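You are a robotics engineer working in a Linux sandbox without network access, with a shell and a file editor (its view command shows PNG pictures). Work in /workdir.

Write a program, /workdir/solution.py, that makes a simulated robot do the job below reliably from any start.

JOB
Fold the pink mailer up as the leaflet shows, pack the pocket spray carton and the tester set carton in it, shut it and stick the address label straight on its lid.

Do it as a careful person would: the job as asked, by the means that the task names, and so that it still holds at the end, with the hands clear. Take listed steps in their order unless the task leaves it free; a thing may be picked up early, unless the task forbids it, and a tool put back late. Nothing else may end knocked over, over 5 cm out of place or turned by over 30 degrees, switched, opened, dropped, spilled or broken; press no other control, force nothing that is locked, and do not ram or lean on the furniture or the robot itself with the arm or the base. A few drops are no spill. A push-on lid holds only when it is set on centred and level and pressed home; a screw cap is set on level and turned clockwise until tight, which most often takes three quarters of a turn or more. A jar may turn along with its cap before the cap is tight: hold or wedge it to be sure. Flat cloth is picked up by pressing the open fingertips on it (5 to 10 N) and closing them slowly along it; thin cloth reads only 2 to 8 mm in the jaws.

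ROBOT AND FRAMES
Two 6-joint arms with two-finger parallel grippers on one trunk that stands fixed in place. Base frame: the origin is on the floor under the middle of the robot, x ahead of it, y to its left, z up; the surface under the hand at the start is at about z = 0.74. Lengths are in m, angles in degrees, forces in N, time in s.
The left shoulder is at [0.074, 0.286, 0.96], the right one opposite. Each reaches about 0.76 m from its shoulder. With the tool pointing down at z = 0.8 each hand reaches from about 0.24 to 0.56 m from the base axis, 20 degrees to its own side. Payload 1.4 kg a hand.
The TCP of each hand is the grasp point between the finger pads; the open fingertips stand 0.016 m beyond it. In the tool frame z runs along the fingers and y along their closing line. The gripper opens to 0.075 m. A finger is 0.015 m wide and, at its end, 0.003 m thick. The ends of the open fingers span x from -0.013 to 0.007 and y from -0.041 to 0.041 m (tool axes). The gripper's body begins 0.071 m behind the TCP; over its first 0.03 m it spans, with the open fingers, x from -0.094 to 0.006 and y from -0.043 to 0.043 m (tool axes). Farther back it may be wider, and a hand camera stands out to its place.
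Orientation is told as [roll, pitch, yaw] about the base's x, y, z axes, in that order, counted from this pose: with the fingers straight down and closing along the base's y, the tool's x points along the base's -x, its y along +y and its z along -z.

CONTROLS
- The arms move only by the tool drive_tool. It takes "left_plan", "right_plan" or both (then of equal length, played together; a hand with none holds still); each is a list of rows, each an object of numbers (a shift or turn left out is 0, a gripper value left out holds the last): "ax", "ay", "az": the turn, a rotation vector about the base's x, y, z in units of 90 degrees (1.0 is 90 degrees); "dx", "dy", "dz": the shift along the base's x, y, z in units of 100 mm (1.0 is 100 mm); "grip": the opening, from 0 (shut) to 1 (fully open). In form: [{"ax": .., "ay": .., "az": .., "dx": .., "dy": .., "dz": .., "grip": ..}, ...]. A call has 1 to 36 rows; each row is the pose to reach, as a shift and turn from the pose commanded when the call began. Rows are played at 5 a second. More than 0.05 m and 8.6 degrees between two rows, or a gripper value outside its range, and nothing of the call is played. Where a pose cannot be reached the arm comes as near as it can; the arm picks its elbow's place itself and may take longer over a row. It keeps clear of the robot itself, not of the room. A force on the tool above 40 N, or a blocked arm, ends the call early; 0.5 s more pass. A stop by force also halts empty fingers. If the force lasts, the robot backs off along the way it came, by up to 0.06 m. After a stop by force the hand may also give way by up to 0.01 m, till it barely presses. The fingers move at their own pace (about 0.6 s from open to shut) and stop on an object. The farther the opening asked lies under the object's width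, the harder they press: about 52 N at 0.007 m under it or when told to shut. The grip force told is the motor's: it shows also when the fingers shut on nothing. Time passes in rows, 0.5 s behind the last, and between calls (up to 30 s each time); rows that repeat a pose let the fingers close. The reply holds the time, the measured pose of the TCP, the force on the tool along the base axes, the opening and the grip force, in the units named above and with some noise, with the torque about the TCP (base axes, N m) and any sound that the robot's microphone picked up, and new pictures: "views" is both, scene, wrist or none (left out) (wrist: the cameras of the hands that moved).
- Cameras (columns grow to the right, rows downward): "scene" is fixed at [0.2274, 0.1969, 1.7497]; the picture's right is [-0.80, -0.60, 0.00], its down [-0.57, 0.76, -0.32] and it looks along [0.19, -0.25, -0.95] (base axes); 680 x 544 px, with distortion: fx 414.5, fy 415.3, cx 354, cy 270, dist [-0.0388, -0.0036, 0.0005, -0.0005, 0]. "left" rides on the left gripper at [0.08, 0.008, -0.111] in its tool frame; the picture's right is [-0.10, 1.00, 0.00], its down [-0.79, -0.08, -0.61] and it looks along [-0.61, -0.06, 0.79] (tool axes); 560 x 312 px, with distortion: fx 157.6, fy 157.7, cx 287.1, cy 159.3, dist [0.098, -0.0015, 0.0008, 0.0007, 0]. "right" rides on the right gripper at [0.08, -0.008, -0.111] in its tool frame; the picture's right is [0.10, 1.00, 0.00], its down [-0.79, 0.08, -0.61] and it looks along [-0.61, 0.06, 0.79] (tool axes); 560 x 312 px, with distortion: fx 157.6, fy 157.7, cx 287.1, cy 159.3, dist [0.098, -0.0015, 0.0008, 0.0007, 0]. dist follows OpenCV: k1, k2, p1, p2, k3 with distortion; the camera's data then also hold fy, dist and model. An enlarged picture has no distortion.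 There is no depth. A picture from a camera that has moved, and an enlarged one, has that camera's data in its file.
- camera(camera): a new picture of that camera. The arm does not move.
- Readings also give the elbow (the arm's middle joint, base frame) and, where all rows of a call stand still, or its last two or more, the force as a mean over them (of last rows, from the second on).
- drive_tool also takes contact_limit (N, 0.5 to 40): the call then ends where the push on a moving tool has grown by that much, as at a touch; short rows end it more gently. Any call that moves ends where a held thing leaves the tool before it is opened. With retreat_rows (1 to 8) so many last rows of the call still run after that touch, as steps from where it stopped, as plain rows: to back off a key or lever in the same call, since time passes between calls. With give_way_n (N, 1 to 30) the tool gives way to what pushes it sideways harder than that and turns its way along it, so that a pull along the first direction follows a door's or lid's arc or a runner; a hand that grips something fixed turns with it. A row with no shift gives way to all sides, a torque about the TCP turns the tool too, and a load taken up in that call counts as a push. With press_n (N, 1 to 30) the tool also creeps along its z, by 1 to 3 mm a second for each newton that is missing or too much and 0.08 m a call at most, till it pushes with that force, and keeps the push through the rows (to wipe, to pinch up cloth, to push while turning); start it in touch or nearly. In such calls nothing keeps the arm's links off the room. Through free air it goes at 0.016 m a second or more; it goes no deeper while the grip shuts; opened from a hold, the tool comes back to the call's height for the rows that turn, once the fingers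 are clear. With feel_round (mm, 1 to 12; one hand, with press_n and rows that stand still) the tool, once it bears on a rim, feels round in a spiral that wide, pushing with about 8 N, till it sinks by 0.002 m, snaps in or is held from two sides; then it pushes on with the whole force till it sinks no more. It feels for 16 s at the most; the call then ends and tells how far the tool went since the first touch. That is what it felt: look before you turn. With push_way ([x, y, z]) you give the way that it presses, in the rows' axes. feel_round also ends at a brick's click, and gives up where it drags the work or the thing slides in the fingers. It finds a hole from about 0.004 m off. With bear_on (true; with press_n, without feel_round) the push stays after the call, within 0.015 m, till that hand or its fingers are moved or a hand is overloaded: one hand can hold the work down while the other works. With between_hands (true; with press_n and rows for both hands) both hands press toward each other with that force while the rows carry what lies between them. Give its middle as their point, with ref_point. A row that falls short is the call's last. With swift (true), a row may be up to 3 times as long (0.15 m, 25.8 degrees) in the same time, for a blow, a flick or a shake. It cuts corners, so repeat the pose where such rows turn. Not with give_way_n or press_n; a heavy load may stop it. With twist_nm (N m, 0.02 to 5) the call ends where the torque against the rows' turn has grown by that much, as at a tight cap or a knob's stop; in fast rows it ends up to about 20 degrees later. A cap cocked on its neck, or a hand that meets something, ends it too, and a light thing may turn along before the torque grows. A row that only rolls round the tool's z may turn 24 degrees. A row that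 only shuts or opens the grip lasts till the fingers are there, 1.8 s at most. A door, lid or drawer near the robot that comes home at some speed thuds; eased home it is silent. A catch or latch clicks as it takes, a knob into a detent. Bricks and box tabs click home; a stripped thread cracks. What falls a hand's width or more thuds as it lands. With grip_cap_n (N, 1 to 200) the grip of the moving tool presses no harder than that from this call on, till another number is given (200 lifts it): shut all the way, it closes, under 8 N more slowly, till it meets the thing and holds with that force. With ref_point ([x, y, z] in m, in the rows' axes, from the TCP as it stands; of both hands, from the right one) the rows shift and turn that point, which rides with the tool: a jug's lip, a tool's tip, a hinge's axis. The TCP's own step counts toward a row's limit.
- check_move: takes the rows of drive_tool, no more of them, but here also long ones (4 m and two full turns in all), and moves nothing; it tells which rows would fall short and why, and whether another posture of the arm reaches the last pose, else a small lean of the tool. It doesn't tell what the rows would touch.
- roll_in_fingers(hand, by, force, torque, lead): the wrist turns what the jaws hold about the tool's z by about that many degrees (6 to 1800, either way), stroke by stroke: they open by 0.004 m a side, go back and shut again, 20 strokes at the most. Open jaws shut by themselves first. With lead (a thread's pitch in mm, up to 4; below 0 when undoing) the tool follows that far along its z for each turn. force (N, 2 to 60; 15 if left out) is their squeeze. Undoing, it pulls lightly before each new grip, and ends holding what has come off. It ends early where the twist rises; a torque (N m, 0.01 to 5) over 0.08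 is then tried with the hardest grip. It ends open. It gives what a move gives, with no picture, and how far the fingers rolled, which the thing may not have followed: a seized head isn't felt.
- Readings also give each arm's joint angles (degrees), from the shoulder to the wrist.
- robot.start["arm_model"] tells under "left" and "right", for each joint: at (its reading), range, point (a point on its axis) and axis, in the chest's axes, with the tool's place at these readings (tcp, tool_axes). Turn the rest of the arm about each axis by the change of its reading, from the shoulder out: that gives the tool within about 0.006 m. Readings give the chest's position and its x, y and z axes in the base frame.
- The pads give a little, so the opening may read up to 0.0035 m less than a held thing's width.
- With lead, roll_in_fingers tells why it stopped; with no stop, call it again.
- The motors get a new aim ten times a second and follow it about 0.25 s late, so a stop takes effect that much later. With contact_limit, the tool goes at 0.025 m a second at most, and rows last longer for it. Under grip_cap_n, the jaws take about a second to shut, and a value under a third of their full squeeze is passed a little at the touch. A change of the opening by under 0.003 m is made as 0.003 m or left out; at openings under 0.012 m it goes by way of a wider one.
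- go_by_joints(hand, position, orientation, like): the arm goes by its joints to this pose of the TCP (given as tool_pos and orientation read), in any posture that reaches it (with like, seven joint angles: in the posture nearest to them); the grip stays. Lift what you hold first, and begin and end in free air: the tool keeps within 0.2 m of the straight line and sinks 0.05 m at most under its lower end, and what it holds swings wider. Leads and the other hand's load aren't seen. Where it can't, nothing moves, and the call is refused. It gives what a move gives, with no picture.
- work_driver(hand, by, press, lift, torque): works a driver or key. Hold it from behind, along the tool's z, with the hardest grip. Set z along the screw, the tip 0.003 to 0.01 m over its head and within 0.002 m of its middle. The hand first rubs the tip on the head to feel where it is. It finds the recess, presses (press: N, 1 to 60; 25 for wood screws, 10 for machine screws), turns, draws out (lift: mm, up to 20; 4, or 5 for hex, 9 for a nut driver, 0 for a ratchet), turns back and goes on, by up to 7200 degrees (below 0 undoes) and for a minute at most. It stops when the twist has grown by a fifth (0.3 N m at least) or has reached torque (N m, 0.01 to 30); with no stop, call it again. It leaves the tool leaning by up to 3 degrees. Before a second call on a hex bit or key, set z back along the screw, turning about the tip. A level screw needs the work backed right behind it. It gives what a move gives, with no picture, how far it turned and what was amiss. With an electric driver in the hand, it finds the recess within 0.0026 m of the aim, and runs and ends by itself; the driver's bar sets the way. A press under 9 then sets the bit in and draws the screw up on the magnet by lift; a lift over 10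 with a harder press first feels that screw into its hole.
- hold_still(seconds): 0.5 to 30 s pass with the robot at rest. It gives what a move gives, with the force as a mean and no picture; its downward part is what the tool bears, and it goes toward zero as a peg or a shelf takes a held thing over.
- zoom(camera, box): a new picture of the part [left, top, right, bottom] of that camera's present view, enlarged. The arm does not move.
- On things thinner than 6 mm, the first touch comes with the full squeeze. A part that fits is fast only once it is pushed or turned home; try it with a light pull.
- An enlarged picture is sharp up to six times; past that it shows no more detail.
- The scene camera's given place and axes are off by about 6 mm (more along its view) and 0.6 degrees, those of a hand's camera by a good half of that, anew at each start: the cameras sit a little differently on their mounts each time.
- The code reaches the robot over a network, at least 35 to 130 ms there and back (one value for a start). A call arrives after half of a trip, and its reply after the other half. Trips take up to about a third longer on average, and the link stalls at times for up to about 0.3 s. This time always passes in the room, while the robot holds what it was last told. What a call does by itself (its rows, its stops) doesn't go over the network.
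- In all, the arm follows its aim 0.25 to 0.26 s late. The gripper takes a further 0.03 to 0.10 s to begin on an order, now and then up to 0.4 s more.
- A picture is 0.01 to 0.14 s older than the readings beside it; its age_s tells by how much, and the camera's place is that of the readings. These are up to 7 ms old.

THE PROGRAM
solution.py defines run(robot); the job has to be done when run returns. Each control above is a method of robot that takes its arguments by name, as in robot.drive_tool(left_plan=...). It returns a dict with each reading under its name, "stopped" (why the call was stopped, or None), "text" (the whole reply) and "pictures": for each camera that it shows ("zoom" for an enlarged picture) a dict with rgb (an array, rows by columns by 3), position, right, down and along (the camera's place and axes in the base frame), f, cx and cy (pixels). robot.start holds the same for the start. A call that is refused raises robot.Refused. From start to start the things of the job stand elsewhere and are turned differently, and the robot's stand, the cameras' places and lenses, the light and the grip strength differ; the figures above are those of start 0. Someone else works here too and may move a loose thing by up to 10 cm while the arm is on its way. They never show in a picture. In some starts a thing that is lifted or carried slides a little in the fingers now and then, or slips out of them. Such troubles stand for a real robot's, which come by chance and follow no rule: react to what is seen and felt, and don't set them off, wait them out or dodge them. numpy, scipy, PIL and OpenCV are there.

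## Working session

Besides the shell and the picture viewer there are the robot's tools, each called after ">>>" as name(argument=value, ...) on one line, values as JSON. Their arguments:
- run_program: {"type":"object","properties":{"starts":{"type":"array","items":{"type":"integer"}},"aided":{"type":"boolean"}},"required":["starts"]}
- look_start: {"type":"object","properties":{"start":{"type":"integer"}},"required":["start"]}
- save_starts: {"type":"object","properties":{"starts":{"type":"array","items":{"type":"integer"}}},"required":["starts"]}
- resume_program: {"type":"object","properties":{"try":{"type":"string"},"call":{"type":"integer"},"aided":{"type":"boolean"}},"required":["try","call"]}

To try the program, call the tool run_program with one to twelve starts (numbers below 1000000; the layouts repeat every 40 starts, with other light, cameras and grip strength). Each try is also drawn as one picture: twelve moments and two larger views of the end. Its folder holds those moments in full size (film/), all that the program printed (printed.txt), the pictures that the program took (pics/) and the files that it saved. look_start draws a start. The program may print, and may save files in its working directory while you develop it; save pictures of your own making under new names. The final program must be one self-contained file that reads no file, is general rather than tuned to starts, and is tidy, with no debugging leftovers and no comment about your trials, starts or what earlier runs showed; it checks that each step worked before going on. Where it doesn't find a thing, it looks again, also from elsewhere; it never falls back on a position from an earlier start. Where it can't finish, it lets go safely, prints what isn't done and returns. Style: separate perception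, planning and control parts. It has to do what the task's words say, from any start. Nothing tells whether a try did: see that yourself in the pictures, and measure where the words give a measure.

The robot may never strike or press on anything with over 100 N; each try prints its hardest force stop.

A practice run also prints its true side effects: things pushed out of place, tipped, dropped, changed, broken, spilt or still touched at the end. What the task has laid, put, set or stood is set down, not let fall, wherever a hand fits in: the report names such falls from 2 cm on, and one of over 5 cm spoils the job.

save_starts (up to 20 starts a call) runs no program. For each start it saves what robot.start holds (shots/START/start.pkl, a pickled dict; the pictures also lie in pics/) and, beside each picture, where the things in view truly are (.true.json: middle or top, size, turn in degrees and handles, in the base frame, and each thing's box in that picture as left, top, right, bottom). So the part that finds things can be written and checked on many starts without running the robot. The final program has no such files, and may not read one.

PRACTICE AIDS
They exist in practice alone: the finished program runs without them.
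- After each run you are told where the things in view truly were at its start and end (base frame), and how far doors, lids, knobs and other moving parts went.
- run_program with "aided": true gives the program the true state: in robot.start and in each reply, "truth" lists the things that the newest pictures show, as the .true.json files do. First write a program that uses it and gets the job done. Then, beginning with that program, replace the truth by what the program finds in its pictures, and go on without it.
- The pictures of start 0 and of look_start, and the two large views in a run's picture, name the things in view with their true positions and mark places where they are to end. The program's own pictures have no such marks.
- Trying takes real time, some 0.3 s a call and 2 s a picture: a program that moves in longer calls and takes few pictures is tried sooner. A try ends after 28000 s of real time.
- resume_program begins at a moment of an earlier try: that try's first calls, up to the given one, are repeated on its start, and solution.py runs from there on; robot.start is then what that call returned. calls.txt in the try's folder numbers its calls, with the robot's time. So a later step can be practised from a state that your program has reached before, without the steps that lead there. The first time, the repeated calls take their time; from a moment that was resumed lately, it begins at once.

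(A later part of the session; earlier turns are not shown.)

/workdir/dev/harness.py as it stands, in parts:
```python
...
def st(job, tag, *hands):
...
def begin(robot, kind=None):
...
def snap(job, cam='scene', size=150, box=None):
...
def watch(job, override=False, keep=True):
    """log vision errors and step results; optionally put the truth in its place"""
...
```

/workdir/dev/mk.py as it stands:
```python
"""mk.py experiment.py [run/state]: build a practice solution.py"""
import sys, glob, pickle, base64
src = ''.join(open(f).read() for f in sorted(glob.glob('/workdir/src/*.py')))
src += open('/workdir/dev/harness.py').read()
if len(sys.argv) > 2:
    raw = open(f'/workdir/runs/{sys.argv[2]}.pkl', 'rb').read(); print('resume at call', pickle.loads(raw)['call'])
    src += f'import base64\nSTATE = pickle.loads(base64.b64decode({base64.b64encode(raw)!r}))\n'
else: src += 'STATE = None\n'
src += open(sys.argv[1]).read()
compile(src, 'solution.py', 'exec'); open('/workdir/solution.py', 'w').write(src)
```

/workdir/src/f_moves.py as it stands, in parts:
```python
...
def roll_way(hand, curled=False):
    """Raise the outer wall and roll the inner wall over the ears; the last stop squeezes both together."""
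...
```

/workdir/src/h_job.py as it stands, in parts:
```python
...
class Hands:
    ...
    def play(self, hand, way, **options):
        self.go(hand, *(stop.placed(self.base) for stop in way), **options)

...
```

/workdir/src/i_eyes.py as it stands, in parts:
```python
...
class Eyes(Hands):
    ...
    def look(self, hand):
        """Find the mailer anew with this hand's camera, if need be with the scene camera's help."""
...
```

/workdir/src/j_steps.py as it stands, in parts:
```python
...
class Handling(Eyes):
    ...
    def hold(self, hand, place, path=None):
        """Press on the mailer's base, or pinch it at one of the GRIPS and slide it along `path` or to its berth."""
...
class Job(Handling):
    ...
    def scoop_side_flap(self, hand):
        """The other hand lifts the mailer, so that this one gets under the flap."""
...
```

```bash
cd /workdir && sed -n 1,235p src/f_moves.py
```

```text
# ============================================================== planning: the folds
# These ways are lists of stops in the mailer's axes.

LID_LEFT, LID_AWAY = 0.0, -90.0
LANDING = 14
STEADYING = UP * -5
UPRIGHT = {'front': 89, 'back': 89}
EAR_BEND = {'front': 138, 'back': 144}
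TUCKED_IN = 58
GRIPS = {'front': (45, 38, 40), 'lid': (50, 80, 40), 'tuck': (38, 10, 30)}


class Hinge:
    """A place on a crease, from which points are named by radius and angle."""

    def __init__(self, name, station=0.0, folds=UPRIGHT):
        panel = PANELS[name]
        frame = panel_frames(np.eye(4), folds)[panel.parent]
        self.origin = apply(frame, panel.pivot + abs(panel.axis) * station)
        self.up = frame[:3, 2]
        self.out = frame[:3, :3] @ np.cross(UP, panel.axis)

    def ray(self, angle):
        return self.out * cosd(angle) + self.up * sind(angle)

    def at(self, radius, angle, behind=0.0):
        """The point on the flap when folded to `angle`, or so far off its outer face."""
        return self.origin + radius * self.ray(angle) + behind * self.ray(angle - 90)

    def press(self, radius, angle, rotation, moment=0.0, behind=4.0, **more):
        """Shut fingertips that push the flap to `angle` against its crease's moment (N mm)."""
        return touch(self.at(radius, angle, behind), rotation,
                     push=self.ray(angle + 90) * moment / radius, **{'speed': 70, **more})


def stance(hand, inward=0.0, forward=0.0, yaw=0.0, facing=LID_AWAY):
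    """A lean of the tool in the axes of a mailer that faces a given way."""
    return turn((0, 0, -facing)) @ lean(hand, inward, forward, yaw)


def touch(point, rotation, gap=0.0, across=0.0, **more):
    return Stop(tip_at(point, rotation, across), gap, **more)


def press_on(point, rotation, force):
    """Come down gently on a point and push."""
    down = touch(point, rotation, speed=LANDING)
    return [down.moved(UP * 14), down, down.but(push=UP * -force)]


def steepening(base):
    """While the lid points to the left, a hold near the robot has to lean less, to keep off the trunk."""
    for_shoulder = np.interp(np.linalg.norm((base[:3, 3] - SHOULDER)[:2]), (410, 500), (25, 0))
    for_stand = np.interp(apply(base, (-45, -HALF_V, 0))[0], (320, 355), (20, 0))
    return max(for_shoulder, for_stand) * (base[0, 0] > 0.7)


def pinch_way(hand, place, folds, steeper=0.0):
    """Take the front wall, the lid or the tuck flap where it stands, and hold its wall upright."""
    station, radius, inward = GRIPS[place]
    upright = {'front': 90, 'back': 90, 'lid': folds.get('lid', 0) * (place == 'lid')}

    def grip(state, gap, forward=0, **more):
        point = Hinge(place, -SIDE[hand] * station, state).at(radius, state.get(place, 0))
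        leaning = turn((state.get('lid', 0) * (state is upright), 0, 0))
        return touch(point, leaning @ stance(hand, inward - steeper, forward, -90), gap, **more)

    gap, height = {'front': (40, 45), 'lid': (72, 90), 'tuck': (60, 60)}[place]
    overhang = vec(0, cosd(folds['back'] + folds.get('lid', 0)) * 37, 0) * (place == 'lid')
    return [grip(folds, gap, 8 * (place != 'front')).moved(overhang + UP * height),
            grip(folds, gap, speed=80).moved(overhang), grip(upright, 30, speed=60), grip(upright, 0, rest=0.4)]


def holding_way(hand, place, folds):
    way = pinch_way(hand, place, folds)
    return way + [way[-1].but(push=STEADYING)]


def prise_way():
    """The stops that loosen the tuck flap and end on the table, that pinch it, and that swing the lid up.

    A finger's pad lifts the edge by friction, so far that it no longer lies flat and a fingertip fits under it."""
    hinge, edge = Hinge('back'), TUCK_END - HALF_V

    def pad(radius, angle, inward, outward=0.0, onward=0.0, gap=40, **more):
        return touch(hinge.at(radius, angle), stance('left', inward, facing=LID_LEFT), gap, gap / 2,
                     push=hinge.ray(angle) * outward + hinge.ray(angle + 90) * onward, **{'speed': 70, **more})

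    outside, bite = pad(edge + 9, 0, 8, speed=LANDING), edge - 25
    loosen = [outside.moved(UP * 14), outside, pad(edge + 9, 0, 8, 0, -7), pad(edge, 0, 8, -11, -7, speed=20),
              pad(edge, 0, 8, -7), pad(edge, 6, 6, -6, 1), pad(edge, 14, 2, -6, 1),
              pad(edge, 28, -8, -6, 1, rest=1.2), pad(edge, 12, 4, -3), pad(edge + 14, 5, 20),
              pad(edge + 14, 3, 47), pad(edge + 12, 0.3, 47, 0, -2, speed=LANDING, rest=0.4)]
    pinch = [pad(edge + 12, 0.3, 47), pad(edge - 10, 0.3, 47, speed=30), pad(edge - 12, 6, 56, -1, speed=40),
             pad(edge - 14, 15, 62, -1, 1), pad(bite, 16, 68), pad(bite, 18, 68, gap=0, rest=0.6)]
    return loosen, pinch, [
        *(pad(bite, angle, 94 - angle, 2.5, 0.6, 0, speed=80) for angle in (26, 37, 48)),
        pad(bite, 60, 36, 2.5, 0.6, 0, speed=80, rest=2), pad(bite, 42, 50, gap=0, speed=100),
        pad(bite, 24, 66, gap=0, speed=100), pad(bite, 18, 66, rest=0.4), pad(edge + 25, 15, 66, speed=100)]


def back_wall_way():
    """Slip under the raised lid and bend the back wall well beyond upright."""
    hinge = Hinge('back')

    def tip(radius, angle, inward, moment=140, **more):
        return hinge.press(radius, angle, stance('left', inward, facing=LID_LEFT), moment, **more)

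    rise = [tip(*spot, speed=100) for spot in (
        (240, 12, 52, 0), (232, 5, 48, 0), (198, 5, 48, 0), (180, 20, 56), (160, 34, 64), (125, 48, 68),
        (85, 62, 66), (52, 76, 58), (46, 90, 55))]
    return [*rise, *(tip(46, angle, 50, speed=40) for angle in (100, 110, 120, 130)),
            tip(46, 140, 45, 200, speed=40), tip(46, 148, 43, 280, speed=40, rest=10), tip(46, 135, 45, 130),
            tip(46, 120, 50, 60), tip(46, 100, 50, 0), tip(46, 70, 50, 0), tip(80, 45, 50, 0)]


def hold_down_way(hand, steeper=0.0, v=15):
    """Press on the base while the other hand bends a wall."""
    if hand == 'right':
        return press_on(vec(0, -30, CARD + 1), stance(hand, 40, facing=LID_LEFT), 18)
    return press_on(vec(-15, v, CARD + 1), stance(hand, -3 - v / 4.5, 42 - steeper * 0.6, facing=LID_LEFT), 18)


def step_back_way(steeper):
    """The left hand's fingers move towards the back wall, to give the front wall room."""
    above, down, _ = hold_down_way('left', steeper)
    return [down, above.but(speed=40), *hold_down_way('left', steeper, 36)]


def tilt_way(folds, steeper):
    """Lean the pinched lid back, so that the front wall's edge rises."""
    hinge, held = Hinge('back'), pinch_way('left', 'lid', folds, steeper)[-1]
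    return [held.placed(about(hinge.origin, (to - 90, 0, 0))).but(push=hinge.ray(to) * -3, rest=0, speed=60)
            for to in np.linspace(90, folds['back'] - 36, 5)]


def front_wall_way():
    """The stops that slip the fingertips under the lifted front wall, that raise it and that bend it over."""
    hinge = Hinge('front', 22)

    def tip(radius, angle, inward=50, moment=150, **more):
        return hinge.press(radius, angle, stance('right', inward, facing=LID_LEFT), moment,
                           **{'speed': 40, **more})

    under = [tip(radius, 0, 40, 0, behind=-height) for radius, height in ((92, 24), (72, 3), (44, 3))]
    rise = [tip(44, 15, 42, 60), tip(45, 30, 46, 100), *(tip(45, angle) for angle in range(45, 106, 15)),
            tip(45, 80, 50, 50), tip(45, 55, 50, 0)]
    return under, rise, [tip(45, 75, 50, 70), *(tip(45, angle) for angle in range(90, 136, 15)),
                         tip(46, 154, 44, 300, rest=3), tip(47, 130, 45, 80), tip(48, 154, 42, 360, rest=12),
                         tip(46, 135, 45, 100), tip(45, 120, 50, 50), tip(45, 100, 50, 0), tip(45, 70, 50, 0),
                         tip(90, 55, 50, 0, speed=100)]


def ear_way(hand, wall):
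    """Push an ear round and far beyond its place, so that it springs back to just there."""
    back = wall == 'back'
    hinge = Hinge(f'{wall} ear{MARK[hand]}', (HALF_V + 26) * (1 if back else -1))

    def tip(angle, moment=45, radius=34 if back else 36, behind=5, **more):
        part = np.clip(angle / 130, 0, 1)
        rotation = stance(hand, 45 + 17 * part, 27 * part if back else 12 - 5 * part)
        return hinge.press(radius, angle, rotation, moment, behind, **more).moved(UP * -8 * part)

    start = tip(0, 0, 36, 22 if back else 36)
    return [start.moved(UP * 45), start, tip(0, 0), *map(tip, range(15, 121, 15)),
            tip(EAR_BEND[wall], rest=8), *(tip(angle, 0) for angle in (120, 100, 80, 60)),
            tip(40, 0, 50).moved(UP * 40)]


def scoop_way(hand):
    """The fingertips go under the lifted side flap. Gives stops and the mailer's lift at each."""
    hinge = Hinge('outer' + MARK[hand], -13)
    lifts = [100, 100, *range(94, 3, -10)]
    reaches = [145, *np.interp(lifts[1:], (4, 44, 100), (67, 90, 103))]
    heights = np.interp(lifts, (4, 54, 74, 100), (64, 74, 72, 48))
    return [touch(hinge.origin + hinge.out * reach + UP * height, stance(hand, 55, 19 - lift / 8), speed=70)
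            for reach, height, lift in zip(reaches, heights, lifts)], lifts


def roll_way(hand, curled=False):
    """Raise the outer wall and roll the inner wall over the ears; the last stop squeezes both together."""
    hinge = Hinge('outer' + MARK[hand], -13)

    def inner(inside, height, inward, gap, push=(0, 0), speed=40, **more):
        return touch(hinge.origin - hinge.out * inside + UP * height, stance(hand, inward, 28), gap,
                     -SIDE[hand] * gap / 2, push=UP * push[1] - hinge.out * push[0], speed=speed, **more)

    def raising(radius, angle, gap, moment=120):
        return hinge.press(radius, angle, stance(hand, 55 - angle / 10, 14 + angle / 7), moment,
                           gap=gap, across=-SIDE[hand] * gap / 2)

    if curled:
        lead = [hinge.press(radius, angle, stance(hand, inward, 28), moment, gap=gap, across=SIDE[hand] * gap / 2)
                for radius, angle, inward, moment, gap in ((95, 28, 60, 0, 75), (42, 28, 60, 0, 75),
                                                           (42, 60, 56, 60, 75), (42, 90, 45, 120, 66))]
    else:
        lead = [raising(91, 55, 15), raising(91, 66, 35), raising(91, 78, 50), raising(91, 90, 50),
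                inner(12, 93, 45, 50, (2, -0.5), 70), inner(28, 84, 35, 52, (1.5, -1.5), 50)]
    return lead + [inner(38, 66, 22, 54, (1, -2.5), rest=0.4), inner(36, 48, 15, 48, (0, -2.5), rest=0.4),
                   inner(30, 33, 8, 38, (0, -2), rest=0.4), inner(24, 24, 0, 29, (0, -1), rest=0.4),
                   inner(14, 22, 0, 18, speed=20, rest=0.4), inner(3, 22, 0, 0, speed=60, rest=1)]


def rim_way(hand, v, force):
    """Press on the top of the double wall on this hand's side."""
    return press_on(vec(-SIDE[hand] * (HALF_U - 5), v, WALL + CARD), stance(hand, 12, 22, 50), force)


def click_way(hand):
    """Drive the double wall's tab home."""
    way = rim_way(hand, -3, 17)
    return way + [way[1], way[0].moved(UP * 20, speed=100)]


def wing_way(hand):
    hinge = Hinge('wing' + MARK[hand], LID_V + 60)

    def tip(angle, moment=70, radius=38, behind=5, **more):
        rotation = stance(hand, 60, 35 * np.clip(angle / 130, 0, 1))
        return hinge.press(radius, angle, rotation, moment, behind, **more)

    return [tip(0, 0, 75, 32), tip(0, 0, 38, 32), tip(0, 0), *map(tip, range(15, 151, 15)),
            tip(162, rest=8), *(tip(angle, 0) for angle in (140, 115, 90, 65)), tip(45, 0, 70)]


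def anchor_way(hand):
    """Keep the tray from sliding while the other hand bends the tuck flap."""
    above, *down = rim_way(hand, -28, 9)
    return [above.moved(UP * 20), above, *down]


def side_anchor_way(hand):
    """The same from so far aside that the lid can swing past."""
```

```bash
cd /workdir && sed -n 1,330p src/j_steps.py
```

```text
# ============================================================== control: the steps

DRAG_FORCE = 13
STUCK = 35
CARTON_GRIP = 20
WEDGE_GRIP = 5
DOUBLE_WALL = 9
EAR_WELL_IN = 77
EAR_IN = 66
AJAR = 25
PRISED_LID = 4
SKIMMING = 2


class Handling(Eyes):
    """Taking hold of the mailer and the cartons and moving them about."""

    def __init__(self, robot):
        super().__init__(robot)
        self.berth = None

    def strayed(self):
        """Whether the mailer has left the place that it was brought to."""
        return apart(self.base, self.berth) > 30

    def steepening_to_press(self):
        """The left hand's command lies far beyond it while it presses on the base, and must clear the trunk too."""
        trunk, choices = Room('left', hand_balls(0), []), steepening(self.base) + np.arange(0, 26, 5)
        commands = [self.rig['left'].command_for(hold_down_way('left', steeper)[-1].placed(self.base))
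                    for steeper in choices]
        return choices[np.minimum(trunk.clearances(np.array(commands))[:, -1], 6).argmax()]

    def hold(self, hand, place, path=None):
        """Press on the mailer's base, or pinch it at one of the GRIPS and slide it along `path` or to its berth."""
        def way():
            if place in GRIPS:
                return pinch_way(hand, place, self.folds, steepening(self.base))
            return hold_down_way(hand, self.steepening_to_press())

        if self.holds.get(hand, [None])[0] != place:
            self.park(OTHER[hand])
            stops = self.approach_mailer(hand, way)
            self.holds[hand] = place, (way()[0].tool - way()[1].tool)[:3, 3]
            self.go(hand, *stops)
        if place in GRIPS:
            self.require_card(hand)
            if path is not None or self.strayed():
                self.slide(hand, [self.berth] if path is None else path)
            self.go(hand, Stop(push=STEADYING))

    def slide(self, hand, path):
        """Take the pinched mailer through these poses."""
        held = inverse(self.base) @ self.rig[hand].aim.tool
        self.go(hand, Stop(), *(Stop(base @ held, speed=80) for base in path))
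        self.base = self.berth = path[-1]
        self.require_card(hand)

    def require_card(self, hand):
        require(0.6 < self.rig[hand].gap < 5, 'the fingers missed the card')

    def route(self, stage, mover, leeway=0):
        """The path to a better place for a stage, with cartons cleared off it; None if this one will do."""
        self.check_cartons()
        for _ in range(4):
            goal = stage.best_place(self.table, self.places)
            here, there = stage.rating(np.array([self.base, goal]), self.table, self.places)
            stays = here < there + leeway + (2.5 if apart(self.base, goal) > 15 else 25)
            path = self.base[None] if stays else plan_slide(mover, self.base, goal, self.table, self.places)
            swept = np.vstack([stage.swept(path[-1:]), mover.swept(path)])
            blocking = [name for name in CARTONS if name in self.places
                        and in_the_way(name, self.places[name], swept)]
            if not blocking:
                break
            self.insist(self.put_aside, blocking[0], swept)
        return path if len(path) > 1 else None

    def pull(self, tools):
        """Take both pressing hands through their poses, as long as the blank follows."""
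        pulls, arms = {}, self.rig.arms
        for hand, arm in arms.items():
            steps, lower = np.diff(tools[hand][:, :3, 3], axis=0), pose(UP * -np.clip(arm.lag[2], -8, 8))
            drags = steps / np.maximum(np.linalg.norm(steps, axis=1, keepdims=True), 3) * DRAG_FORCE / 2
            pulls[hand] = [Stop(lower @ tool, push=arm.aim.push + drag, speed=70)
                           for tool, drag in zip(tools[hand][1:], drags)]
        for first in range(0, len(pulls['left']), 4):
            self.move({hand: way[first:first + 4] for hand, way in pulls.items()}, in_step=True)
            require(all(np.linalg.norm(arm.lag) < STUCK for arm in arms.values()), 'the blank sticks')
        for _ in range(2):
            line = unit(arms['left'].tip - arms['right'].tip)
            stretch = line * (line @ (arms['left'].lag - arms['right'].lag)) / 2
            behind = {hand: (arm.lag - SIDE[hand] * stretch) * (1, 1, 0) for hand, arm in arms.items()}
            self.move({hand: [Stop(push=arm.aim.push + arm.push_for(behind[hand]), rest=0.4)]
                       for hand, arm in arms.items()})

    def drag(self, path):
        """Press both hands on the flat blank and draw it along as much of a path as they can."""
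        tools, pressed = plan_drag(path, self.table, self.obstacles()), UP * -DRAG_FORCE
        downs = {hand: Stop(tools[hand][0], 0, speed=LANDING) for hand in HANDS}
        for hand, down in downs.items():
            self.travel(hand, down.moved(UP * 35))
        self.move({hand: [down.moved(UP * 16, speed=80), down, down.but(push=pressed)] for hand, down in downs.items()})
        with suppress(Failure):
            self.pull(tools)
            self.move({hand: [Stop(push=pressed)] for hand in HANDS})
        self.base = path[len(tools['left']) - 1]
        self.move({hand: [Stop(self.rig[hand].tool), Stop(pose(UP * 40) @ self.rig[hand].tool)] for hand in HANDS})

    def lay_out_blank(self):
        stage, mover = wall_stage(), Stage(LID_LEFT, {}, {}, np.array([(0, 41, 0)]) + BASE_CORNERS / 2)
        for leeway in (0, 0, 0, 0, 3, 8, 20, 50):
            self.find_blank()
            path = self.route(stage, mover, leeway)
            if path is None:
                self.berth = self.base
                return
            self.drag(path)
        raise Failure('the blank does not follow the hands')

    def bring(self, stage, hand, place):
        """Pinch the mailer and slide it to where there is room for a stage."""
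        steeper = steepening(self.base)
        mover = Stage(stage.facing, self.folds, {hand: pinch_way(hand, place, self.folds, steeper)[-1:]})
        path = self.route(stage, mover)
        self.berth = self.base
        self.hold(hand, place, path)
        if steeper > 4:
            self.let_go(hand)

    def carton_room(self, name):
        blocks = self.obstacles(name) + mailer_blocks(self.base, self.folds)
        return Room('left', hand_balls(CARTONS[name][1] + 20), blocks)

    def draw_nearer(self, name):
        """Press on a carton that cannot be gripped where it lies, and slide it to a better place."""
        top = apply(self.places[name], UP * CARTONS[name][2])
        shift, rotation = plan_nudge(self.carton_room(name), self.table, top)
        pull = unit(shift)
        above, down, pressed = press_on(top, rotation, 7)
        self.travel('left', above.moved(UP * 15))
        self.go('left', above, down, pressed, pressed.moved(shift, push=pressed.push + pull * 3, speed=50),
                Stop(push=pressed.push))
        self.places[name] = pose(shift) @ self.places[name]
        self.back_off('left', UP * 40)

    def get_within_reach(self, name, goal_of):
        for _ in range(4):
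            if plan_carry(self.carton_room(name), name, self.places[name], goal_of())[0] > 0:
                break
            self.draw_nearer(name)
            self.look_at(name)

    def has_carton(self, name):
        return abs(self.rig['left'].gap - CARTONS[name][1]) < 6

    def pick_up(self, name, goal_of):
        """Lift a carton by a grip that suits its goal. Gives the tool in its axes, and the goal."""
        def plan():
            return plan_carry(self.carton_room(name), name, self.places[name], goal_of())

        def way():
            ease, held, _ = plan()
            require(ease >= 0, f'the {name} carton cannot be reached')
            grip = Stop(held, CARTONS[name][1] + 20, speed=50)
            return [grip.moved(UP * 35), grip.moved(UP * 24), grip]

        self.get_within_reach(name, goal_of)
        above, grip = self.approach('left', lambda: self.look_at(name), way, (SHAPES[name], self.places[name], {}))
        self.go('left', above, grip)
        self.go('left', Stop(gap=0, rest=1.2), grip_cap_n=CARTON_GRIP)
        self.go('left', grip.moved(UP * 25, gap=0))
        return plan()[1:]

    @contextmanager
    def carrying(self, name, held):
        """The moves inside take a lifted carton to its goal, where it is let go; or else it is put back."""
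        arm, origin = self.rig['left'], self.places.pop(name)
        arm.cargo = carton_balls(name, held)
        try:
            require(self.has_carton(name), f'the {name} carton slipped from the fingers')
            yield
        except Failure:
            self.places[name] = origin
            if self.has_carton(name):
                above, low = setting_way(origin, held, 25)
                self.travel('left', above)
                self.go('left', low)
            raise
        finally:
            arm.cargo = NO_BALLS
            self.go('left', Stop(gap=CARTONS[name][1] + 5, rest=0.6), grip_cap_n=FULL_GRIP)
            self.back_off('left', (arm.tool @ inverse(held))[:3, 2] * 80)

    def set_down(self, name, low):
        require(self.has_carton(name), f'the {name} carton slipped from the fingers')
        self.go('left', low)

    def put_aside(self, name, swept):
        self.park('right')
        self.look_at(name)
        self.get_within_reach(name, lambda: self.places[name])
        spot = plan_parking(self.carton_room(name), name, self.table, self.places, swept)
        held, goal = self.pick_up(name, lambda: spot)
        with self.carrying(name, held):
            above, low = setting_way(pose(UP * 1.5) @ goal, held, 25)
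            self.travel('left', above)
            self.set_down(name, low)
            self.places[name] = goal
        self.look_at(name)
        self.park('left')


class Job(Handling):
    """The steps of the leaflet. Each looks at what it has done and fails if that is not right."""

    def __init__(self, robot):
        super().__init__(robot)
        self.label_grip = None

    def raise_back_wall(self):
        flat = self.folds.get('back', 0) < 10
        self.hold('right', 'base')
        if flat and self.strayed():
            self.lay_out_blank()
            self.hold('right', 'base')
        self.look('left')
        with self.folding(['scene', 'right'], ['back'], WALLS_UP['back'], range(0, 101, 4)):
            if flat:
                loosen, pinch, swing = prise_way()
                self.work('left', loosen)
                self.play('left', [stop.moved(UP * (SKIMMING - self.rig['left'].lag[2])) for stop in pinch])
                self.require_card('left')
                self.folds['lid'] = PRISED_LID
                self.play('left', swing + back_wall_way())
            else:
                self.work('left', back_wall_way())
        require(self.folds['back'] > 70, 'the back wall does not stand')

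    def get_under_front_wall(self, under):
        """The left hand tilts the mailer by its lid for the right one, and then holds it down."""
        self.hold('left', 'lid')
        tilt, standing = tilt_way(self.folds, steepening(self.base)), self.folds
        self.folds = {**standing, 'back': 88}
        self.look('right')
        self.travel('right', under[0].placed(self.base))
        self.play('left', tilt)
        self.play('right', under[1:])
        self.play('left', tilt[-2:0:-1])
        self.let_go('left')
        self.work('left', hold_down_way('left', self.steepening_to_press()))
        self.folds = {**standing, 'back': standing['back'] - 6}
        self.holds['left'] = 'base', UP * 14

    def raise_front_wall(self):
        under, rise, bend = front_wall_way()
        with self.folding(['scene', 'right'], ['front'], WALLS_UP['front'], range(0, 101, 4)):
            if self.folds.get('front', 0) < 25:
                self.get_under_front_wall(under)
            else:
                self.hold('left', 'base')
                self.work('right', under)
            self.play('right', rise)
            self.play('left', step_back_way(self.steepening_to_press()))
            self.holds['left'] = 'base', vec(0, -18, 22)
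            self.play('right', bend)
            self.folds.update(FRONT_EARS_SPRUNG)
        require(self.folds['front'] > 72, 'the front wall does not stand')

    def fold_ear(self, hand, wall, least):
        ear = f'{wall} ear{MARK[hand]}'
        self.hold(OTHER[hand], 'lid' if (hand, wall) == ('right', 'back') else 'front')
        self.look(hand)
        with self.folding([hand], [ear], 90, range(0, 125, 5)):
            self.work(hand, ear_way(hand, wall))
        require(self.folds[ear] > least, f'a {wall} ear does not stay in')

    def fold_ears(self, hand, least):
        front, back = (f'{wall} ear{MARK[hand]}' for wall in ('front', 'back'))
        if self.folds.get(front, 0) < least:
            self.fold_ear(hand, 'front', least)
        if self.folds.get(back, 0) < least:
            self.fold_ear(hand, 'back', least)
            self.measure([hand], [front], range(0, 125, 5), 20)
        if self.folds[front] < least:
            self.fold_ear(hand, 'front', least)

    def scoop_side_flap(self, hand):
        """The other hand lifts the mailer, so that this one gets under the flap."""
        holder, (way, lifts) = OTHER[hand], scoop_way(hand)
        held = self.rig[holder].aim
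        loose = held.but(push=(0, 0, 0), speed=80)
        self.travel(hand, way[0].placed(self.base))
        self.go(holder, loose, loose.moved(UP * lifts[0]))
        self.play(hand, way[1:2])
        self.move({holder: [loose.moved(UP * lift, speed=200) for lift in lifts[2:]],
                   hand: [stop.placed(self.base).but(speed=200) for stop in way[2:]]}, in_step=True)
        self.go(holder, loose.but(speed=LANDING), held.moved(self.base[:3, 1] * -2 * (hand == 'right')))
        self.require_card(holder)

    def seat_tab(self, hand):
        """Lean on the inner wall, then free the outer one: the pad drags the tab into its slot."""
        holder, arm = OTHER[hand], self.rig[hand]
        outward = self.base[:3, 0] * -SIDE[hand]
        held, leaning = self.rig[holder].aim, Stop(arm.tool, push=outward * 7.5 + arm.tool[:3, 2] * 6 - UP * 5)
        self.move({hand: [leaning], holder: [Stop(push=outward * -4 - UP * 12)]})
        self.go(hand, leaning.moved(outward * 4 - UP * 2, gap=15, rest=0.8))
        self.move({hand: [Stop(arm.tool)], holder: [held]})
        self.go(hand, Stop(gap=24, rest=0.4))
        self.back_off(hand, arm.tool[:3, 2] * -75)

    def roll_side_wall(self, hand):
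        flap = [name + MARK[hand] for name in ('outer', 'top', 'inner')]
        self.hold(OTHER[hand], 'lid' if hand == 'right' else 'front')
        self.look(hand)
        self.rig.heard = ''
        curled = self.folds.get(flap[0], 0) > 20
        *roll, squeeze = roll_way(hand, curled)
        with self.folding([hand], flap, 90, (0, 25, 50, 90)):
            if curled:
                self.work(hand, roll)
            else:
                self.scoop_side_flap(hand)
                self.play(hand, roll)
            self.play(hand, [squeeze])
            if self.rig[hand].gap > DOUBLE_WALL:
                self.play(hand, [*roll[-2:], squeeze])
            require(self.rig[hand].gap > CARD * 2, 'the fingers missed the side wall')
            self.seat_tab(hand)
        require(self.folds[flap[0]] > 80, 'a side wall does not stay up')
```

```bash
cd /workdir && sed -n 330,471p src/j_steps.py; cat src/k_run.py; cat src/h_job.py
```

```text
        require(self.folds[flap[0]] > 80, 'a side wall does not stay up')
        self.folds.update(side_folded(hand))

    def lock_side_wall(self, hand):
        if 'click' not in self.rig.heard:
            self.hold(OTHER[hand], 'lid' if hand == 'right' else 'front')
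            self.look(hand)
            self.work(hand, click_way(hand))
        require('click' in self.rig.heard, 'a side wall does not lock')
        self.park(hand)

    def pack(self, name):
        self.park('right')
        self.look('left')
        self.look_at(name)
        if not in_tray(name, self.places[name], self.base):
            held, goal = self.pick_up(name, lambda: packed_place(name, self.base))
            goal = inverse(self.base) @ goal
            with self.carrying(name, held):
                self.set_down(name, *self.approach_mailer('left', lambda: setting_way(goal, held, 70), True))
                self.places[name] = self.base @ pose(goal[:3, 3] * (1, 1, 0) + UP * RESTING_HEIGHT[name])
            self.look_at(name)
        require(in_tray(name, self.places[name], self.base), f'the {name} carton is not in the mailer')
        del self.places[name]

    def fold_wing(self, hand):
        wing = 'wing' + MARK[hand]
        self.hold(OTHER[hand], 'tuck')
        self.look(hand)
        with self.folding([hand], [wing], 100, range(0, 135, 5), 130):
            self.work(hand, wing_way(hand))
        require(self.folds[wing] > 85, 'a wing does not stay in')
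        self.park(hand)

    def fold_tuck(self, hand):
        self.hold(hand, 'tuck')
        with self.folding([hand], ['tuck'], 48, range(0, 95, 5), 170):
            self.work(OTHER[hand], anchor_way(OTHER[hand]))
            self.holds[OTHER[hand]] = 'rim', UP * 30
            self.play(hand, tuck_way(hand))
            del self.holds[hand]
            self.park(OTHER[hand])
        require(self.folds['tuck'] > 25, 'the tuck flap does not stay bent')

    def anchor_aside(self, hand):
        self.work(hand, side_anchor_way(hand))
        self.holds[hand] = 'rim', vec(-SIDE[hand] * 20, 0, 25)

    def reopen_lid(self, hand):
        way = self.approach_mailer(hand, lambda: LidWays(hand, self.folds).reopen())
        with self.folding([hand], ['lid'], 5, range(-30, 61, 5), 130):
            self.anchor_aside(OTHER[hand])
            self.go(hand, *way)
            self.park(OTHER[hand])
        self.measure([hand], ['tuck'], range(0, 95, 5), 170)
        require(self.folds['lid'] < AJAR, 'the lid does not open again')

    def ready_lid(self, hand):
        """Undo a try in which the tuck flap missed: stand the lid up and bring the mailer back."""
        if self.folds.get('lid', 0) > AJAR:
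            self.reopen_lid(hand)
        if self.strayed():
            self.hold(OTHER[hand], 'front')
            self.park(OTHER[hand])

    def shut_lid(self, hand):
        tucked = self.folds.get('lid', 0) > TUCKED_IN
        if not tucked:
            self.ready_lid(hand)
        way = self.approach_mailer(hand, lambda: (LidWays.land if tucked else LidWays.bend)(LidWays(hand, self.folds)))
        lid = LidWays(hand, self.folds)
        with self.folding([hand], ['lid'], 90, range(0, 95, 5), 50):
            if not tucked:
                self.anchor_aside(OTHER[hand])
            self.go(hand, *way, grip_cap_n=WEDGE_GRIP)
            if not tucked:
                self.play(hand, lid.swing())
                self.let_go(OTHER[hand])
            self.play(hand, lid.home())
            self.folds.update(SHUT)
            self.park(OTHER[hand])
        if self.folds['lid'] < TUCKED_IN:
            self.folds.update({'tuck': 55, 'wing+': 100, 'wing-': 100})
        require(self.folds['lid'] > 84, 'the lid does not stay shut')
        self.park(hand)

    def take_label(self):
        self.look('right')
        self.go('right', *self.approach('right', lambda: self.look_at('label'), self.label_grip.take_way))
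        require(agreement([self.rig.view('right')], SHAPES['label'], self.places['label']) < 0.15,
                'the label is still on the feeder')

    def lay_label(self):
        arm, way = self.rig['right'], [stop.placed(LABEL_SPOT) for stop in self.label_grip.lay_way()]
        arm.cargo = self.label_grip.label_balls()
        hover, *rest = self.approach_mailer('right', lambda: way, True)
        arm.cargo = NO_BALLS
        self.go('right', hover)
        shift = self.look_at_hovering_label()
        self.go('right', *(stop.moved(shift) for stop in [hover, *rest]))

    def press_label(self):
        self.go('right', *self.approach('right', self.look_at_lid, smooth_way))
        label = self.look_at_lid()[1]
        require(on_lid(inverse(self.base) @ label), 'the label does not lie straight on the lid')

    def get_ready(self):
        self.insist(self.calibrate, HIGH_LOOKS)
        self.find_things()
        self.insist(self.lay_out_blank)
        self.insist(self.calibrate, CLOSE_LOOKS)

    def fold_walls(self):
        self.insist(self.raise_back_wall, tries=5)
        self.insist(self.raise_front_wall)

    def fold_sides(self):
        for hand in ('right', 'left'):
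            self.insist(self.bring, side_stage(hand), OTHER[hand], 'front')
            with suppress(Failure):
                self.insist(self.fold_ears, hand, EAR_WELL_IN)
            self.insist(self.fold_ears, hand, EAR_IN)
            self.insist(self.roll_side_wall, hand)
            self.insist(self.lock_side_wall, hand)
        self.folds.update(TRAY)

    def pack_cartons(self):
        for name in CARTONS:
            self.insist(self.pack, name, tries=4)

    def shut(self):
        hand, self.label_grip = plan_finish(self.table, self.places['label'])
        self.insist(self.bring, lid_stage(hand, self.label_grip), OTHER[hand], 'tuck')
        self.insist(self.fold_wing, hand)
        self.insist(self.fold_wing, OTHER[hand])
        self.insist(self.fold_tuck, hand)
        self.insist(self.shut_lid, hand, tries=5)

    def label(self):
        self.insist(self.take_label)
        self.insist(self.lay_label, tries=1)
        self.insist(self.press_label, tries=2)


def run(robot):
    job = Job(robot)
    to_do = {'laying out the blank': job.get_ready, 'raising the front and back walls': job.fold_walls,
             'folding the side walls': job.fold_sides, 'packing the cartons': job.pack_cartons,
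             'shutting the lid': job.shut, 'sticking on the label': job.label}
    try:
        for name in list(to_do):
            to_do[name]()
            del to_do[name]
    except (Failure, robot.Refused) as trouble:
        print(f'Stopped because {trouble}. Not done: {", ".join(to_do)}.')
    job.stand_clear()


# ============================================================== control: the job

FULL_GRIP = 200


class Hands:
    """Moves of the two hands about the mailer and the other things."""

    def __init__(self, robot):
        self.rig = Rig(robot)
        self.base = None
        self.folds = {}
        self.table = None
        self.places = {}
        self.holds = {}

    def move(self, ways, **options):
        require(self.rig.move(ways, **options), 'a hand was stopped on its way')

    def go(self, hand, *stops, **options):
        self.move({hand: list(stops)}, **options)

    def obstacles(self, *left_out):
        blocks = [thing_block(name, place) for name, place in self.places.items() if name not in left_out]
        return blocks + [self.table] * (self.table is not None)

    def room(self, hand, gap=FULL_GAP):
        other = self.rig[OTHER[hand]]
        blocks = [TABLE_TOP, *self.obstacles()]
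        if self.base is not None:
            blocks += mailer_blocks(self.base, self.folds)
        return Room(hand, self.rig[hand].balls(gap), blocks, arm_balls(
            other.hand, other.aim.tool[None], np.vstack([GUARD_BALL, hand_balls(other.gap)])),
            self.table if len(self.rig[hand].cargo) else None)

    def travel(self, hand, goal):
        """Through free air to a stop."""
        arm = self.rig[hand]
        gap = arm.aim.gap if goal.gap is None or len(arm.cargo) else goal.gap
        room = self.room(hand, max(gap, arm.gap))
        best = np.inf, None
        for path in plan_travel(room, arm.aim.tool, goal.tool)[:6]:
            gaps = np.interp(range(len(path)), (len(path) * 0.3, len(path) * 0.7), (arm.aim.gap, gap))
            way = [Stop(tool, opening, speed=190) for tool, opening in zip(path, gaps)] + [Stop(goal.tool, gap)]
            best = min(best, (self.rig.would_miss(hand, way), way), key=lambda option: option[0])
            if best[0] == 0:
                break
        require(best[0] < SHORTFALL, f'the {hand} hand cannot get where it is needed')
        self.go(hand, *best[1], **({} if len(arm.cargo) else {'grip_cap_n': FULL_GRIP}))
        self.rig.confirm_command(hand)
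        arm.learn_sag()

    def park(self, *hands):
        for hand in hands:
            self.let_go(hand)
            goal = plan_rest(hand, self.rig.scene_place)
            if np.linalg.norm((self.rig[hand].aim.tool - goal)[:3, 3]) > 5:
                self.travel(hand, Stop(goal))

    def play(self, hand, way, **options):
        self.go(hand, *(stop.placed(self.base) for stop in way), **options)

    def work(self, hand, way, **options):
        """Go to the start of a way that is given in the mailer's axes and follow it."""
        self.travel(hand, way[0].placed(self.base))
        self.play(hand, way[1:], **options)

    def back_off(self, hand, shift):
        """Ease the push, then draw back."""
        here = Stop(self.rig[hand].tool)
        self.go(hand, here, here.moved(shift))

    def let_go(self, hand):
        """Free the mailer from a hand that pinches it or presses on it."""
        if hand in self.holds:
            place, way_back = self.holds.pop(hand)
            here = Stop(self.rig[hand].tool)
            self.go(hand, here, *[here.but(gap=44, rest=0.4)] * (place in GRIPS),
                    here.moved(self.base[:3, :3] @ way_back, speed=100))

    def stand_clear(self):
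        """Take the load off both hands, free them and park them."""
        for hand in HANDS:
            arm = self.rig[hand]
            arm.cargo = NO_BALLS
            with suppress(Failure):
                cramped = Room(hand, hand_balls(arm.gap), []).clearances(arm.tool[None]).min() < 30
                steeper = about(arm.tip, (0, 15, 0)) @ pose(UP * arm.gap / 6) if cramped else np.eye(4)
                self.go(hand, Stop(steeper @ arm.tool))
                pinches = arm.aim.gap < arm.gap - 0.5
                if hand not in self.holds and (pinches or self.room(hand).clearances(arm.tool[None]).min() < 5):
                    self.go(hand, Stop(gap=min(arm.gap + 14, FULL_GAP), rest=0.4))
                    self.back_off(hand, UP * 15 - arm.tool[:3, 2] * 50)
        for hand in HANDS * 2:
            with suppress(Failure):
                self.park(hand)

    def insist(self, step, *details, tries=3):
        """Do a step, which checks its own result, until it has worked."""
        for attempt in range(1, tries + 1):
            try:
                return step(*details)
            except Failure:
                if attempt == tries:
                    raise
                self.stand_clear()
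```

```bash
cd /workdir && cat src/g_ctrl.py; ls runs/190_start98 | head -50
```

```text
# ============================================================== control

ROWS_PER_SECOND = 5
ROWS_PER_CALL = 36
JOINT_STIFFNESS = vec(80, 80, 80, 10, 10, 10)
UNSEEN_GIVE = 0.1
MOST_GIVE = 15
MOST_LAG = 102
TURN_SPEED = 36
SHORTFALL = 0.035
NO_BALLS = np.zeros((0, 4))


def missed_by(text):
    return max(map(float, re.findall(r'short by ([\d.]+) m', text)), default=0)


class Arm:
    """One arm: what its motors read, what it was told, and how far both are from the truth."""

    def __init__(self, hand):
        self.hand = hand
        self.offsets = np.zeros(6)
        self.mount = np.zeros(6)
        self.sag = np.zeros(6)
        self.cargo = NO_BALLS
        self.reading = self.joints = self.gap = self.command = self.aim = None
        self.command_guessed = False

    def balls(self, gap):
        """The balls in tool axes that fill the hand and what it carries."""
        return np.vstack([hand_balls(gap), self.cargo])

    def update(self, reply):
        hand = self.hand
        angles = Rotation.from_euler('xyz', reply[hand + '_orientation'], degrees=True)
        self.reading = pose(vec(*reply[hand + '_tool_pos']) * 1000, angles.as_matrix() @ DOWN)
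        self.gap, self.joints = reply[hand + '_finger_gap'] * 1000, reply[hand + '_joint angles']

    def relax(self):
        """Take the measured pose as the commanded one, as the robot roughly does after a stop."""
        self.command, self.command_guessed = self.reading, self.aim is not None
        self.aim = Stop(self.tool, self.aim.gap if self.aim else min(self.gap, FULL_GAP))

    def fall_short(self, by):
        """The robot has held its command back by so many millimetres, but does not tell which way."""
        shift, swing = (self.command - self.reading)[:3, 3], turn_of((self.command @ inverse(self.reading))[:3, :3])
        part = max(0, 1 - by / max(np.linalg.norm(shift), 1))
        self.command = pose(self.reading[:3, 3] + shift * part, turn(swing * part) @ self.reading[:3, :3])
        self.aim, self.command_guessed = Stop(self.tool, self.aim.gap, self.aim.push * part), True

    def recalibrate(self, offsets, mount):
        self.offsets, self.mount = offsets, mount
        self.aim = self.commanded_stop()

    def commanded_stop(self):
        """Where the command that stands takes the hand in free air."""
        return Stop(self.shifted(self.command, self.offsets - self.sag), self.aim.gap)

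    def learn_sag(self, rate=0.6):
        """In free air, what the joints lag behind their aim is made up for from now on."""
        if joint_room(self.hand, self.reading) > 2:
            self.sag = np.clip(self.sag + rate * self.give, -2, 2)

    def shifted(self, tool, offsets):
        joints = joints_for(self.hand, tool)
        return tool_pose(self.hand, joints + offsets) @ inverse(tool_pose(self.hand, joints)) @ tool

    @property
    def give(self):
        """How far the joints lie behind their command because of a load."""
        return joints_for(self.hand, self.command) - joints_for(self.hand, self.reading) - self.sag

    @property
    def tool(self):
        return self.shifted(self.reading, self.offsets - UNSEEN_GIVE * self.give)

    @property
    def tip(self):
        return apply(self.tool, TIP)

    @property
    def lag(self):
        """How far the fingertips are from where they were sent."""
        return apply(self.aim.tool, TIP) - self.tip

    def push_for(self, shift):
        """The added force that moves the fingertips by `shift` under an unchanged load."""
        slopes = tip_slopes(self.hand, joints_for(self.hand, self.reading))
        return np.linalg.solve(slopes / JOINT_STIFFNESS @ slopes.T, shift / 1000)

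    def command_for(self, stop):
        joints, give = joints_for(self.hand, stop.tool), 0
        if stop.push.any():
            slopes = tip_slopes(self.hand, joints)
            give = np.degrees(stop.push @ slopes / JOINT_STIFFNESS) * (1 + UNSEEN_GIVE)
            lag = 1000 * np.linalg.norm(slopes @ np.radians(give))
            give /= max(1, np.linalg.norm(give) / MOST_GIVE, lag / MOST_LAG)
        return self.shifted(stop.tool, nearest_in_range(self.hand, joints + give + self.sag - self.offsets) - joints)

    @staticmethod
    def rows_for(first, last):
        """How many rows the robot needs, with a margin, for the way between two commands."""
        return max(np.linalg.norm((last - first)[:3, 3]) / 42,
                   np.linalg.norm(turn_of(last[:3, :3] @ first[:3, :3].T)) / 7.8)

    def leg(self, here, there, fewest):
        """The stops that lead from one to the other, one for each row."""
        start, end = apply(here.tool, TIP), apply(there.tool, TIP)
        swing = turn_of(there.tool[:3, :3] @ here.tool[:3, :3].T)
        count = int(np.ceil(max(
            ROWS_PER_SECOND * np.linalg.norm(end - start) / there.speed,
            ROWS_PER_SECOND * np.linalg.norm(swing) / TURN_SPEED, np.linalg.norm(there.push - here.push) / 3,
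            self.rows_for(self.command_for(here), self.command_for(there)), fewest) - 0.01))
        rows = [Stop(tip_at(start + (end - start) * part, turn(swing * part) @ here.tool[:3, :3]),
                     here.gap + (there.gap - here.gap) * part, here.push + (there.push - here.push) * part)
                for part in np.arange(1, count + 1) / count]
        return rows + rows[-1:] * round(there.rest * ROWS_PER_SECOND)

    def legs(self, stops, least=None):
        """For each stop, the rows that lead there, no fewer than `least` says."""
        here, legs = self.aim, []
        for stop, fewest in zip(stops, least or [1] * len(stops)):
            there = stop.but(tool=here.tool if stop.tool is None else stop.tool,
                             gap=here.gap if stop.gap is None else stop.gap)
            legs.append(self.leg(here, there, fewest))
            here = there
        mismatch = self.rows_for(self.command, self.command_for(self.aim))
        if mismatch > 0.1:
            legs[0][:0] = self.leg(self.commanded_stop(), self.aim.but(speed=200), mismatch)
        return legs

    def plan(self, rows):
        """The rows as drive_tool takes them."""
        keys = ('dx', 'dy', 'dz', 'ax', 'ay', 'az', 'grip')
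        plan, swing = [], vec(0, 0, 0)
        for row in rows:
            command = self.command_for(row)
            before, swing = swing, turn_of(command[:3, :3] @ self.command[:3, :3].T)
            if np.linalg.norm(swing - before) > 180:
                swing = swing - 360 * unit(swing)
            values = *(command - self.command)[:3, 3] / 100, *swing / 90, np.clip(row.gap / FULL_GAP, 0, 1)
            plan.append(dict(zip(keys, map(float, values))))
        return plan


class Rig:
    """Both arms and the cameras, in true millimetres."""

    def __init__(self, robot):
        self.robot = robot
        self.arms = {hand: Arm(hand) for hand in HANDS}
        self.scene_place = vec(*robot.start['pictures']['scene']['position']) * 1000
        self.scene_error = np.eye(4)
        self.gains = {camera: white_balance(picture['rgb'])
                      for camera, picture in robot.start['pictures'].items()}
        self.heard = ''
        self.take(robot.start)
        for arm in self.arms.values():
            arm.relax()

    def __getitem__(self, hand):
        return self.arms[hand]

    def take(self, reply):
        for hand, arm in self.arms.items():
            if hand + '_tool_pos' in reply:
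                arm.update(reply)
        self.heard += reply['text']
        return reply

    def move(self, ways, in_step=False, resumes=6, **options):
        """Play each hand's stops, `in_step` stop by stop; False if that was cut short."""
        least = None
        if in_step:
            least = [max(map(len, pair)) for pair in zip(*(self[hand].legs(ways[hand]) for hand in HANDS))]
        rows = {hand: sum(self[hand].legs(stops, least), []) for hand, stops in ways.items()}
        count = max(map(len, rows.values()))
        rows = {hand: way + way[-1:] * (count - len(way)) for hand, way in rows.items()}
        for first in range(0, count, ROWS_PER_CALL):
            plans = {hand + '_plan': self[hand].plan(way[first:first + ROWS_PER_CALL])
                     for hand, way in rows.items()}
            try:
                reply = self.take(self.robot.drive_tool(**plans, **options))
            except self.robot.Refused:
                return False
            text, stopped = reply['text'], reply['stopped']
            cut = re.search(r'(?:stopped in|the arm can:) row (\d+)', stopped or text)
            played = min(count, first + (int(cut[1]) if cut else ROWS_PER_CALL))
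            for hand, way in rows.items():
                self[hand].aim, self[hand].command = way[played - 1], self[hand].command_for(way[played - 1])
            if cut or stopped:
                rest = {hand: rows.get(hand, [])[played:] or [arm.aim] for hand, arm in self.arms.items()}
                short = missed_by(text)
                for hand, arm in self.arms.items():
                    if stopped:
                        arm.relax()
                    elif hand + ' hand out of reach' in text:
                        arm.fall_short(short * 1000)
                if not stopped and played == count:
                    return short < SHORTFALL
                harmless = 'held thing left' in stopped if stopped else short < SHORTFALL
                return harmless and resumes > 0 and self.move(rest, resumes=resumes - 1, **options)
        return True

    def confirm_command(self, hand):
        """In free air, give the command outright if it is only guessed at or the joints belie it."""
        arm = self[hand]
        if (arm.command_guessed or abs(arm.give + arm.sag).max() > 1.5) and joint_room(hand, arm.command) > 5:
            angles = Rotation.from_matrix(arm.command[:3, :3] @ DOWN.T).as_euler('xyz', degrees=True)
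            with suppress(self.robot.Refused):
                self.take(self.robot.go_by_joints(hand=hand, position=(arm.command[:3, 3] / 1000).tolist(),
                                                  orientation=angles.tolist(), like=list(arm.joints)))
                arm.command_guessed = False

    def would_miss(self, hand, stops):
        """By how many metres the robot would keep the hand from these stops."""
        picked = stops[::-(len(stops) // ROWS_PER_CALL + 1)][::-1]
        try:
            text = self.robot.check_move(**{hand + '_plan': self[hand].plan(picked)})['text']
        except self.robot.Refused:
            return 0.001
        return max(0.001, missed_by(text)) if 'fall short' in text else 0

    def view(self, camera, box=None):
        """A new picture, placed where its camera truly is as far as that is known."""
        if box is None:
            picture = self.robot.camera(camera=camera)['pictures'][camera]
        else:
            picture = self.robot.zoom(camera=camera, box=[int(b) for b in box])['pictures']['zoom']
        return self.placed(camera, picture)

    def placed(self, camera, picture):
        view = View(picture, self.gains[camera])
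        if camera == 'scene':
            view.frame = self.scene_error @ view.told
        else:
            arm = self[camera]
            view.hand, view.reading, view.gap = camera, arm.reading, arm.gap
            view.frame = camera_place(view, arm.tool, arm.mount)
        for hand, arm in self.arms.items():
            view.hide_behind(*whole_arm_balls(hand, arm.tool, arm.balls(arm.gap)))
        return view

    def place_again(self, view):
        """Put an earlier picture where the newest calibration says that it was taken."""
        if view.hand:
            arm = self[view.hand]
            view.frame = camera_place(view, arm.shifted(view.reading, arm.offsets), arm.mount)
        else:
            view.frame = self.scene_error @ view.told
calls.txt
film
film.png
log.txt
pics
printed.txt
s3.pkl
s4.pkl
s5.pkl
s6.pkl
s7.pkl
s8.pkl
snaps.png
solution.py
view0167.pkl
view0175.pkl
view0195.pkl
view0201.pkl
view0210.pkl
view0236.pkl
view0268.pkl
view0279.pkl
view0287.pkl
view0294.pkl
view0303.pkl
view0311.pkl
view0315.pkl
view0320.pkl
view0337.pkl
view0349.pkl
view0358.pkl
view0372.pkl
view0384.pkl
view0393.pkl
view0407.pkl
```

```bash
cd /workdir && cat > dev/x4.py <<'EOF'
def run(robot):
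    job = begin(robot); watch(job); OPT['verbose'] = True
    hand = 'right'
    job.hold('left', 'lid'); job.look(hand); st(job, 'held', 'left')
    *roll, squeeze = roll_way(hand, False)
    job.scoop_side_flap(hand); st(job, 'scoop', hand); snap(job, size=130)
    for k, s in enumerate(roll):
        job.play(hand, [s]); st(job, f'r{k}', hand)
        if k in (3, 5, 6, 7, 8, 9, 11): snap(job, size=130)
    job.play(hand, [squeeze]); st(job, 'sq', hand); snap(job, size=130)
EOF
python dev/mk.py dev/x4.py 190_start98/s8; sed -n 316,340p runs/190_start98/calls.txt | cut -c1-200
```

```text
resume at call 315
316 603.8 s drive_tool
317 604.0 s check_move
318 605.0 s drive_tool
319 605.1 s camera
320 605.5 s camera
321 605.8 s check_move
322 607.7 s drive_tool
323 610.1 s drive_tool
324 611.3 s drive_tool
325 614.0 s drive_tool
326 615.4 s drive_tool
327 621.9 s drive_tool
328 623.7 s drive_tool
329 625.3 s drive_tool
330 626.9 s drive_tool
331 628.6 s drive_tool
332 629.8 s drive_tool
333 631.4 s drive_tool
334 631.7 s check_move
335 634.7 s drive_tool
336 634.8 s camera
337 635.8 s camera
338 635.9 s zoom
339 637.0 s drive_tool
340 637.8 s drive_tool
```

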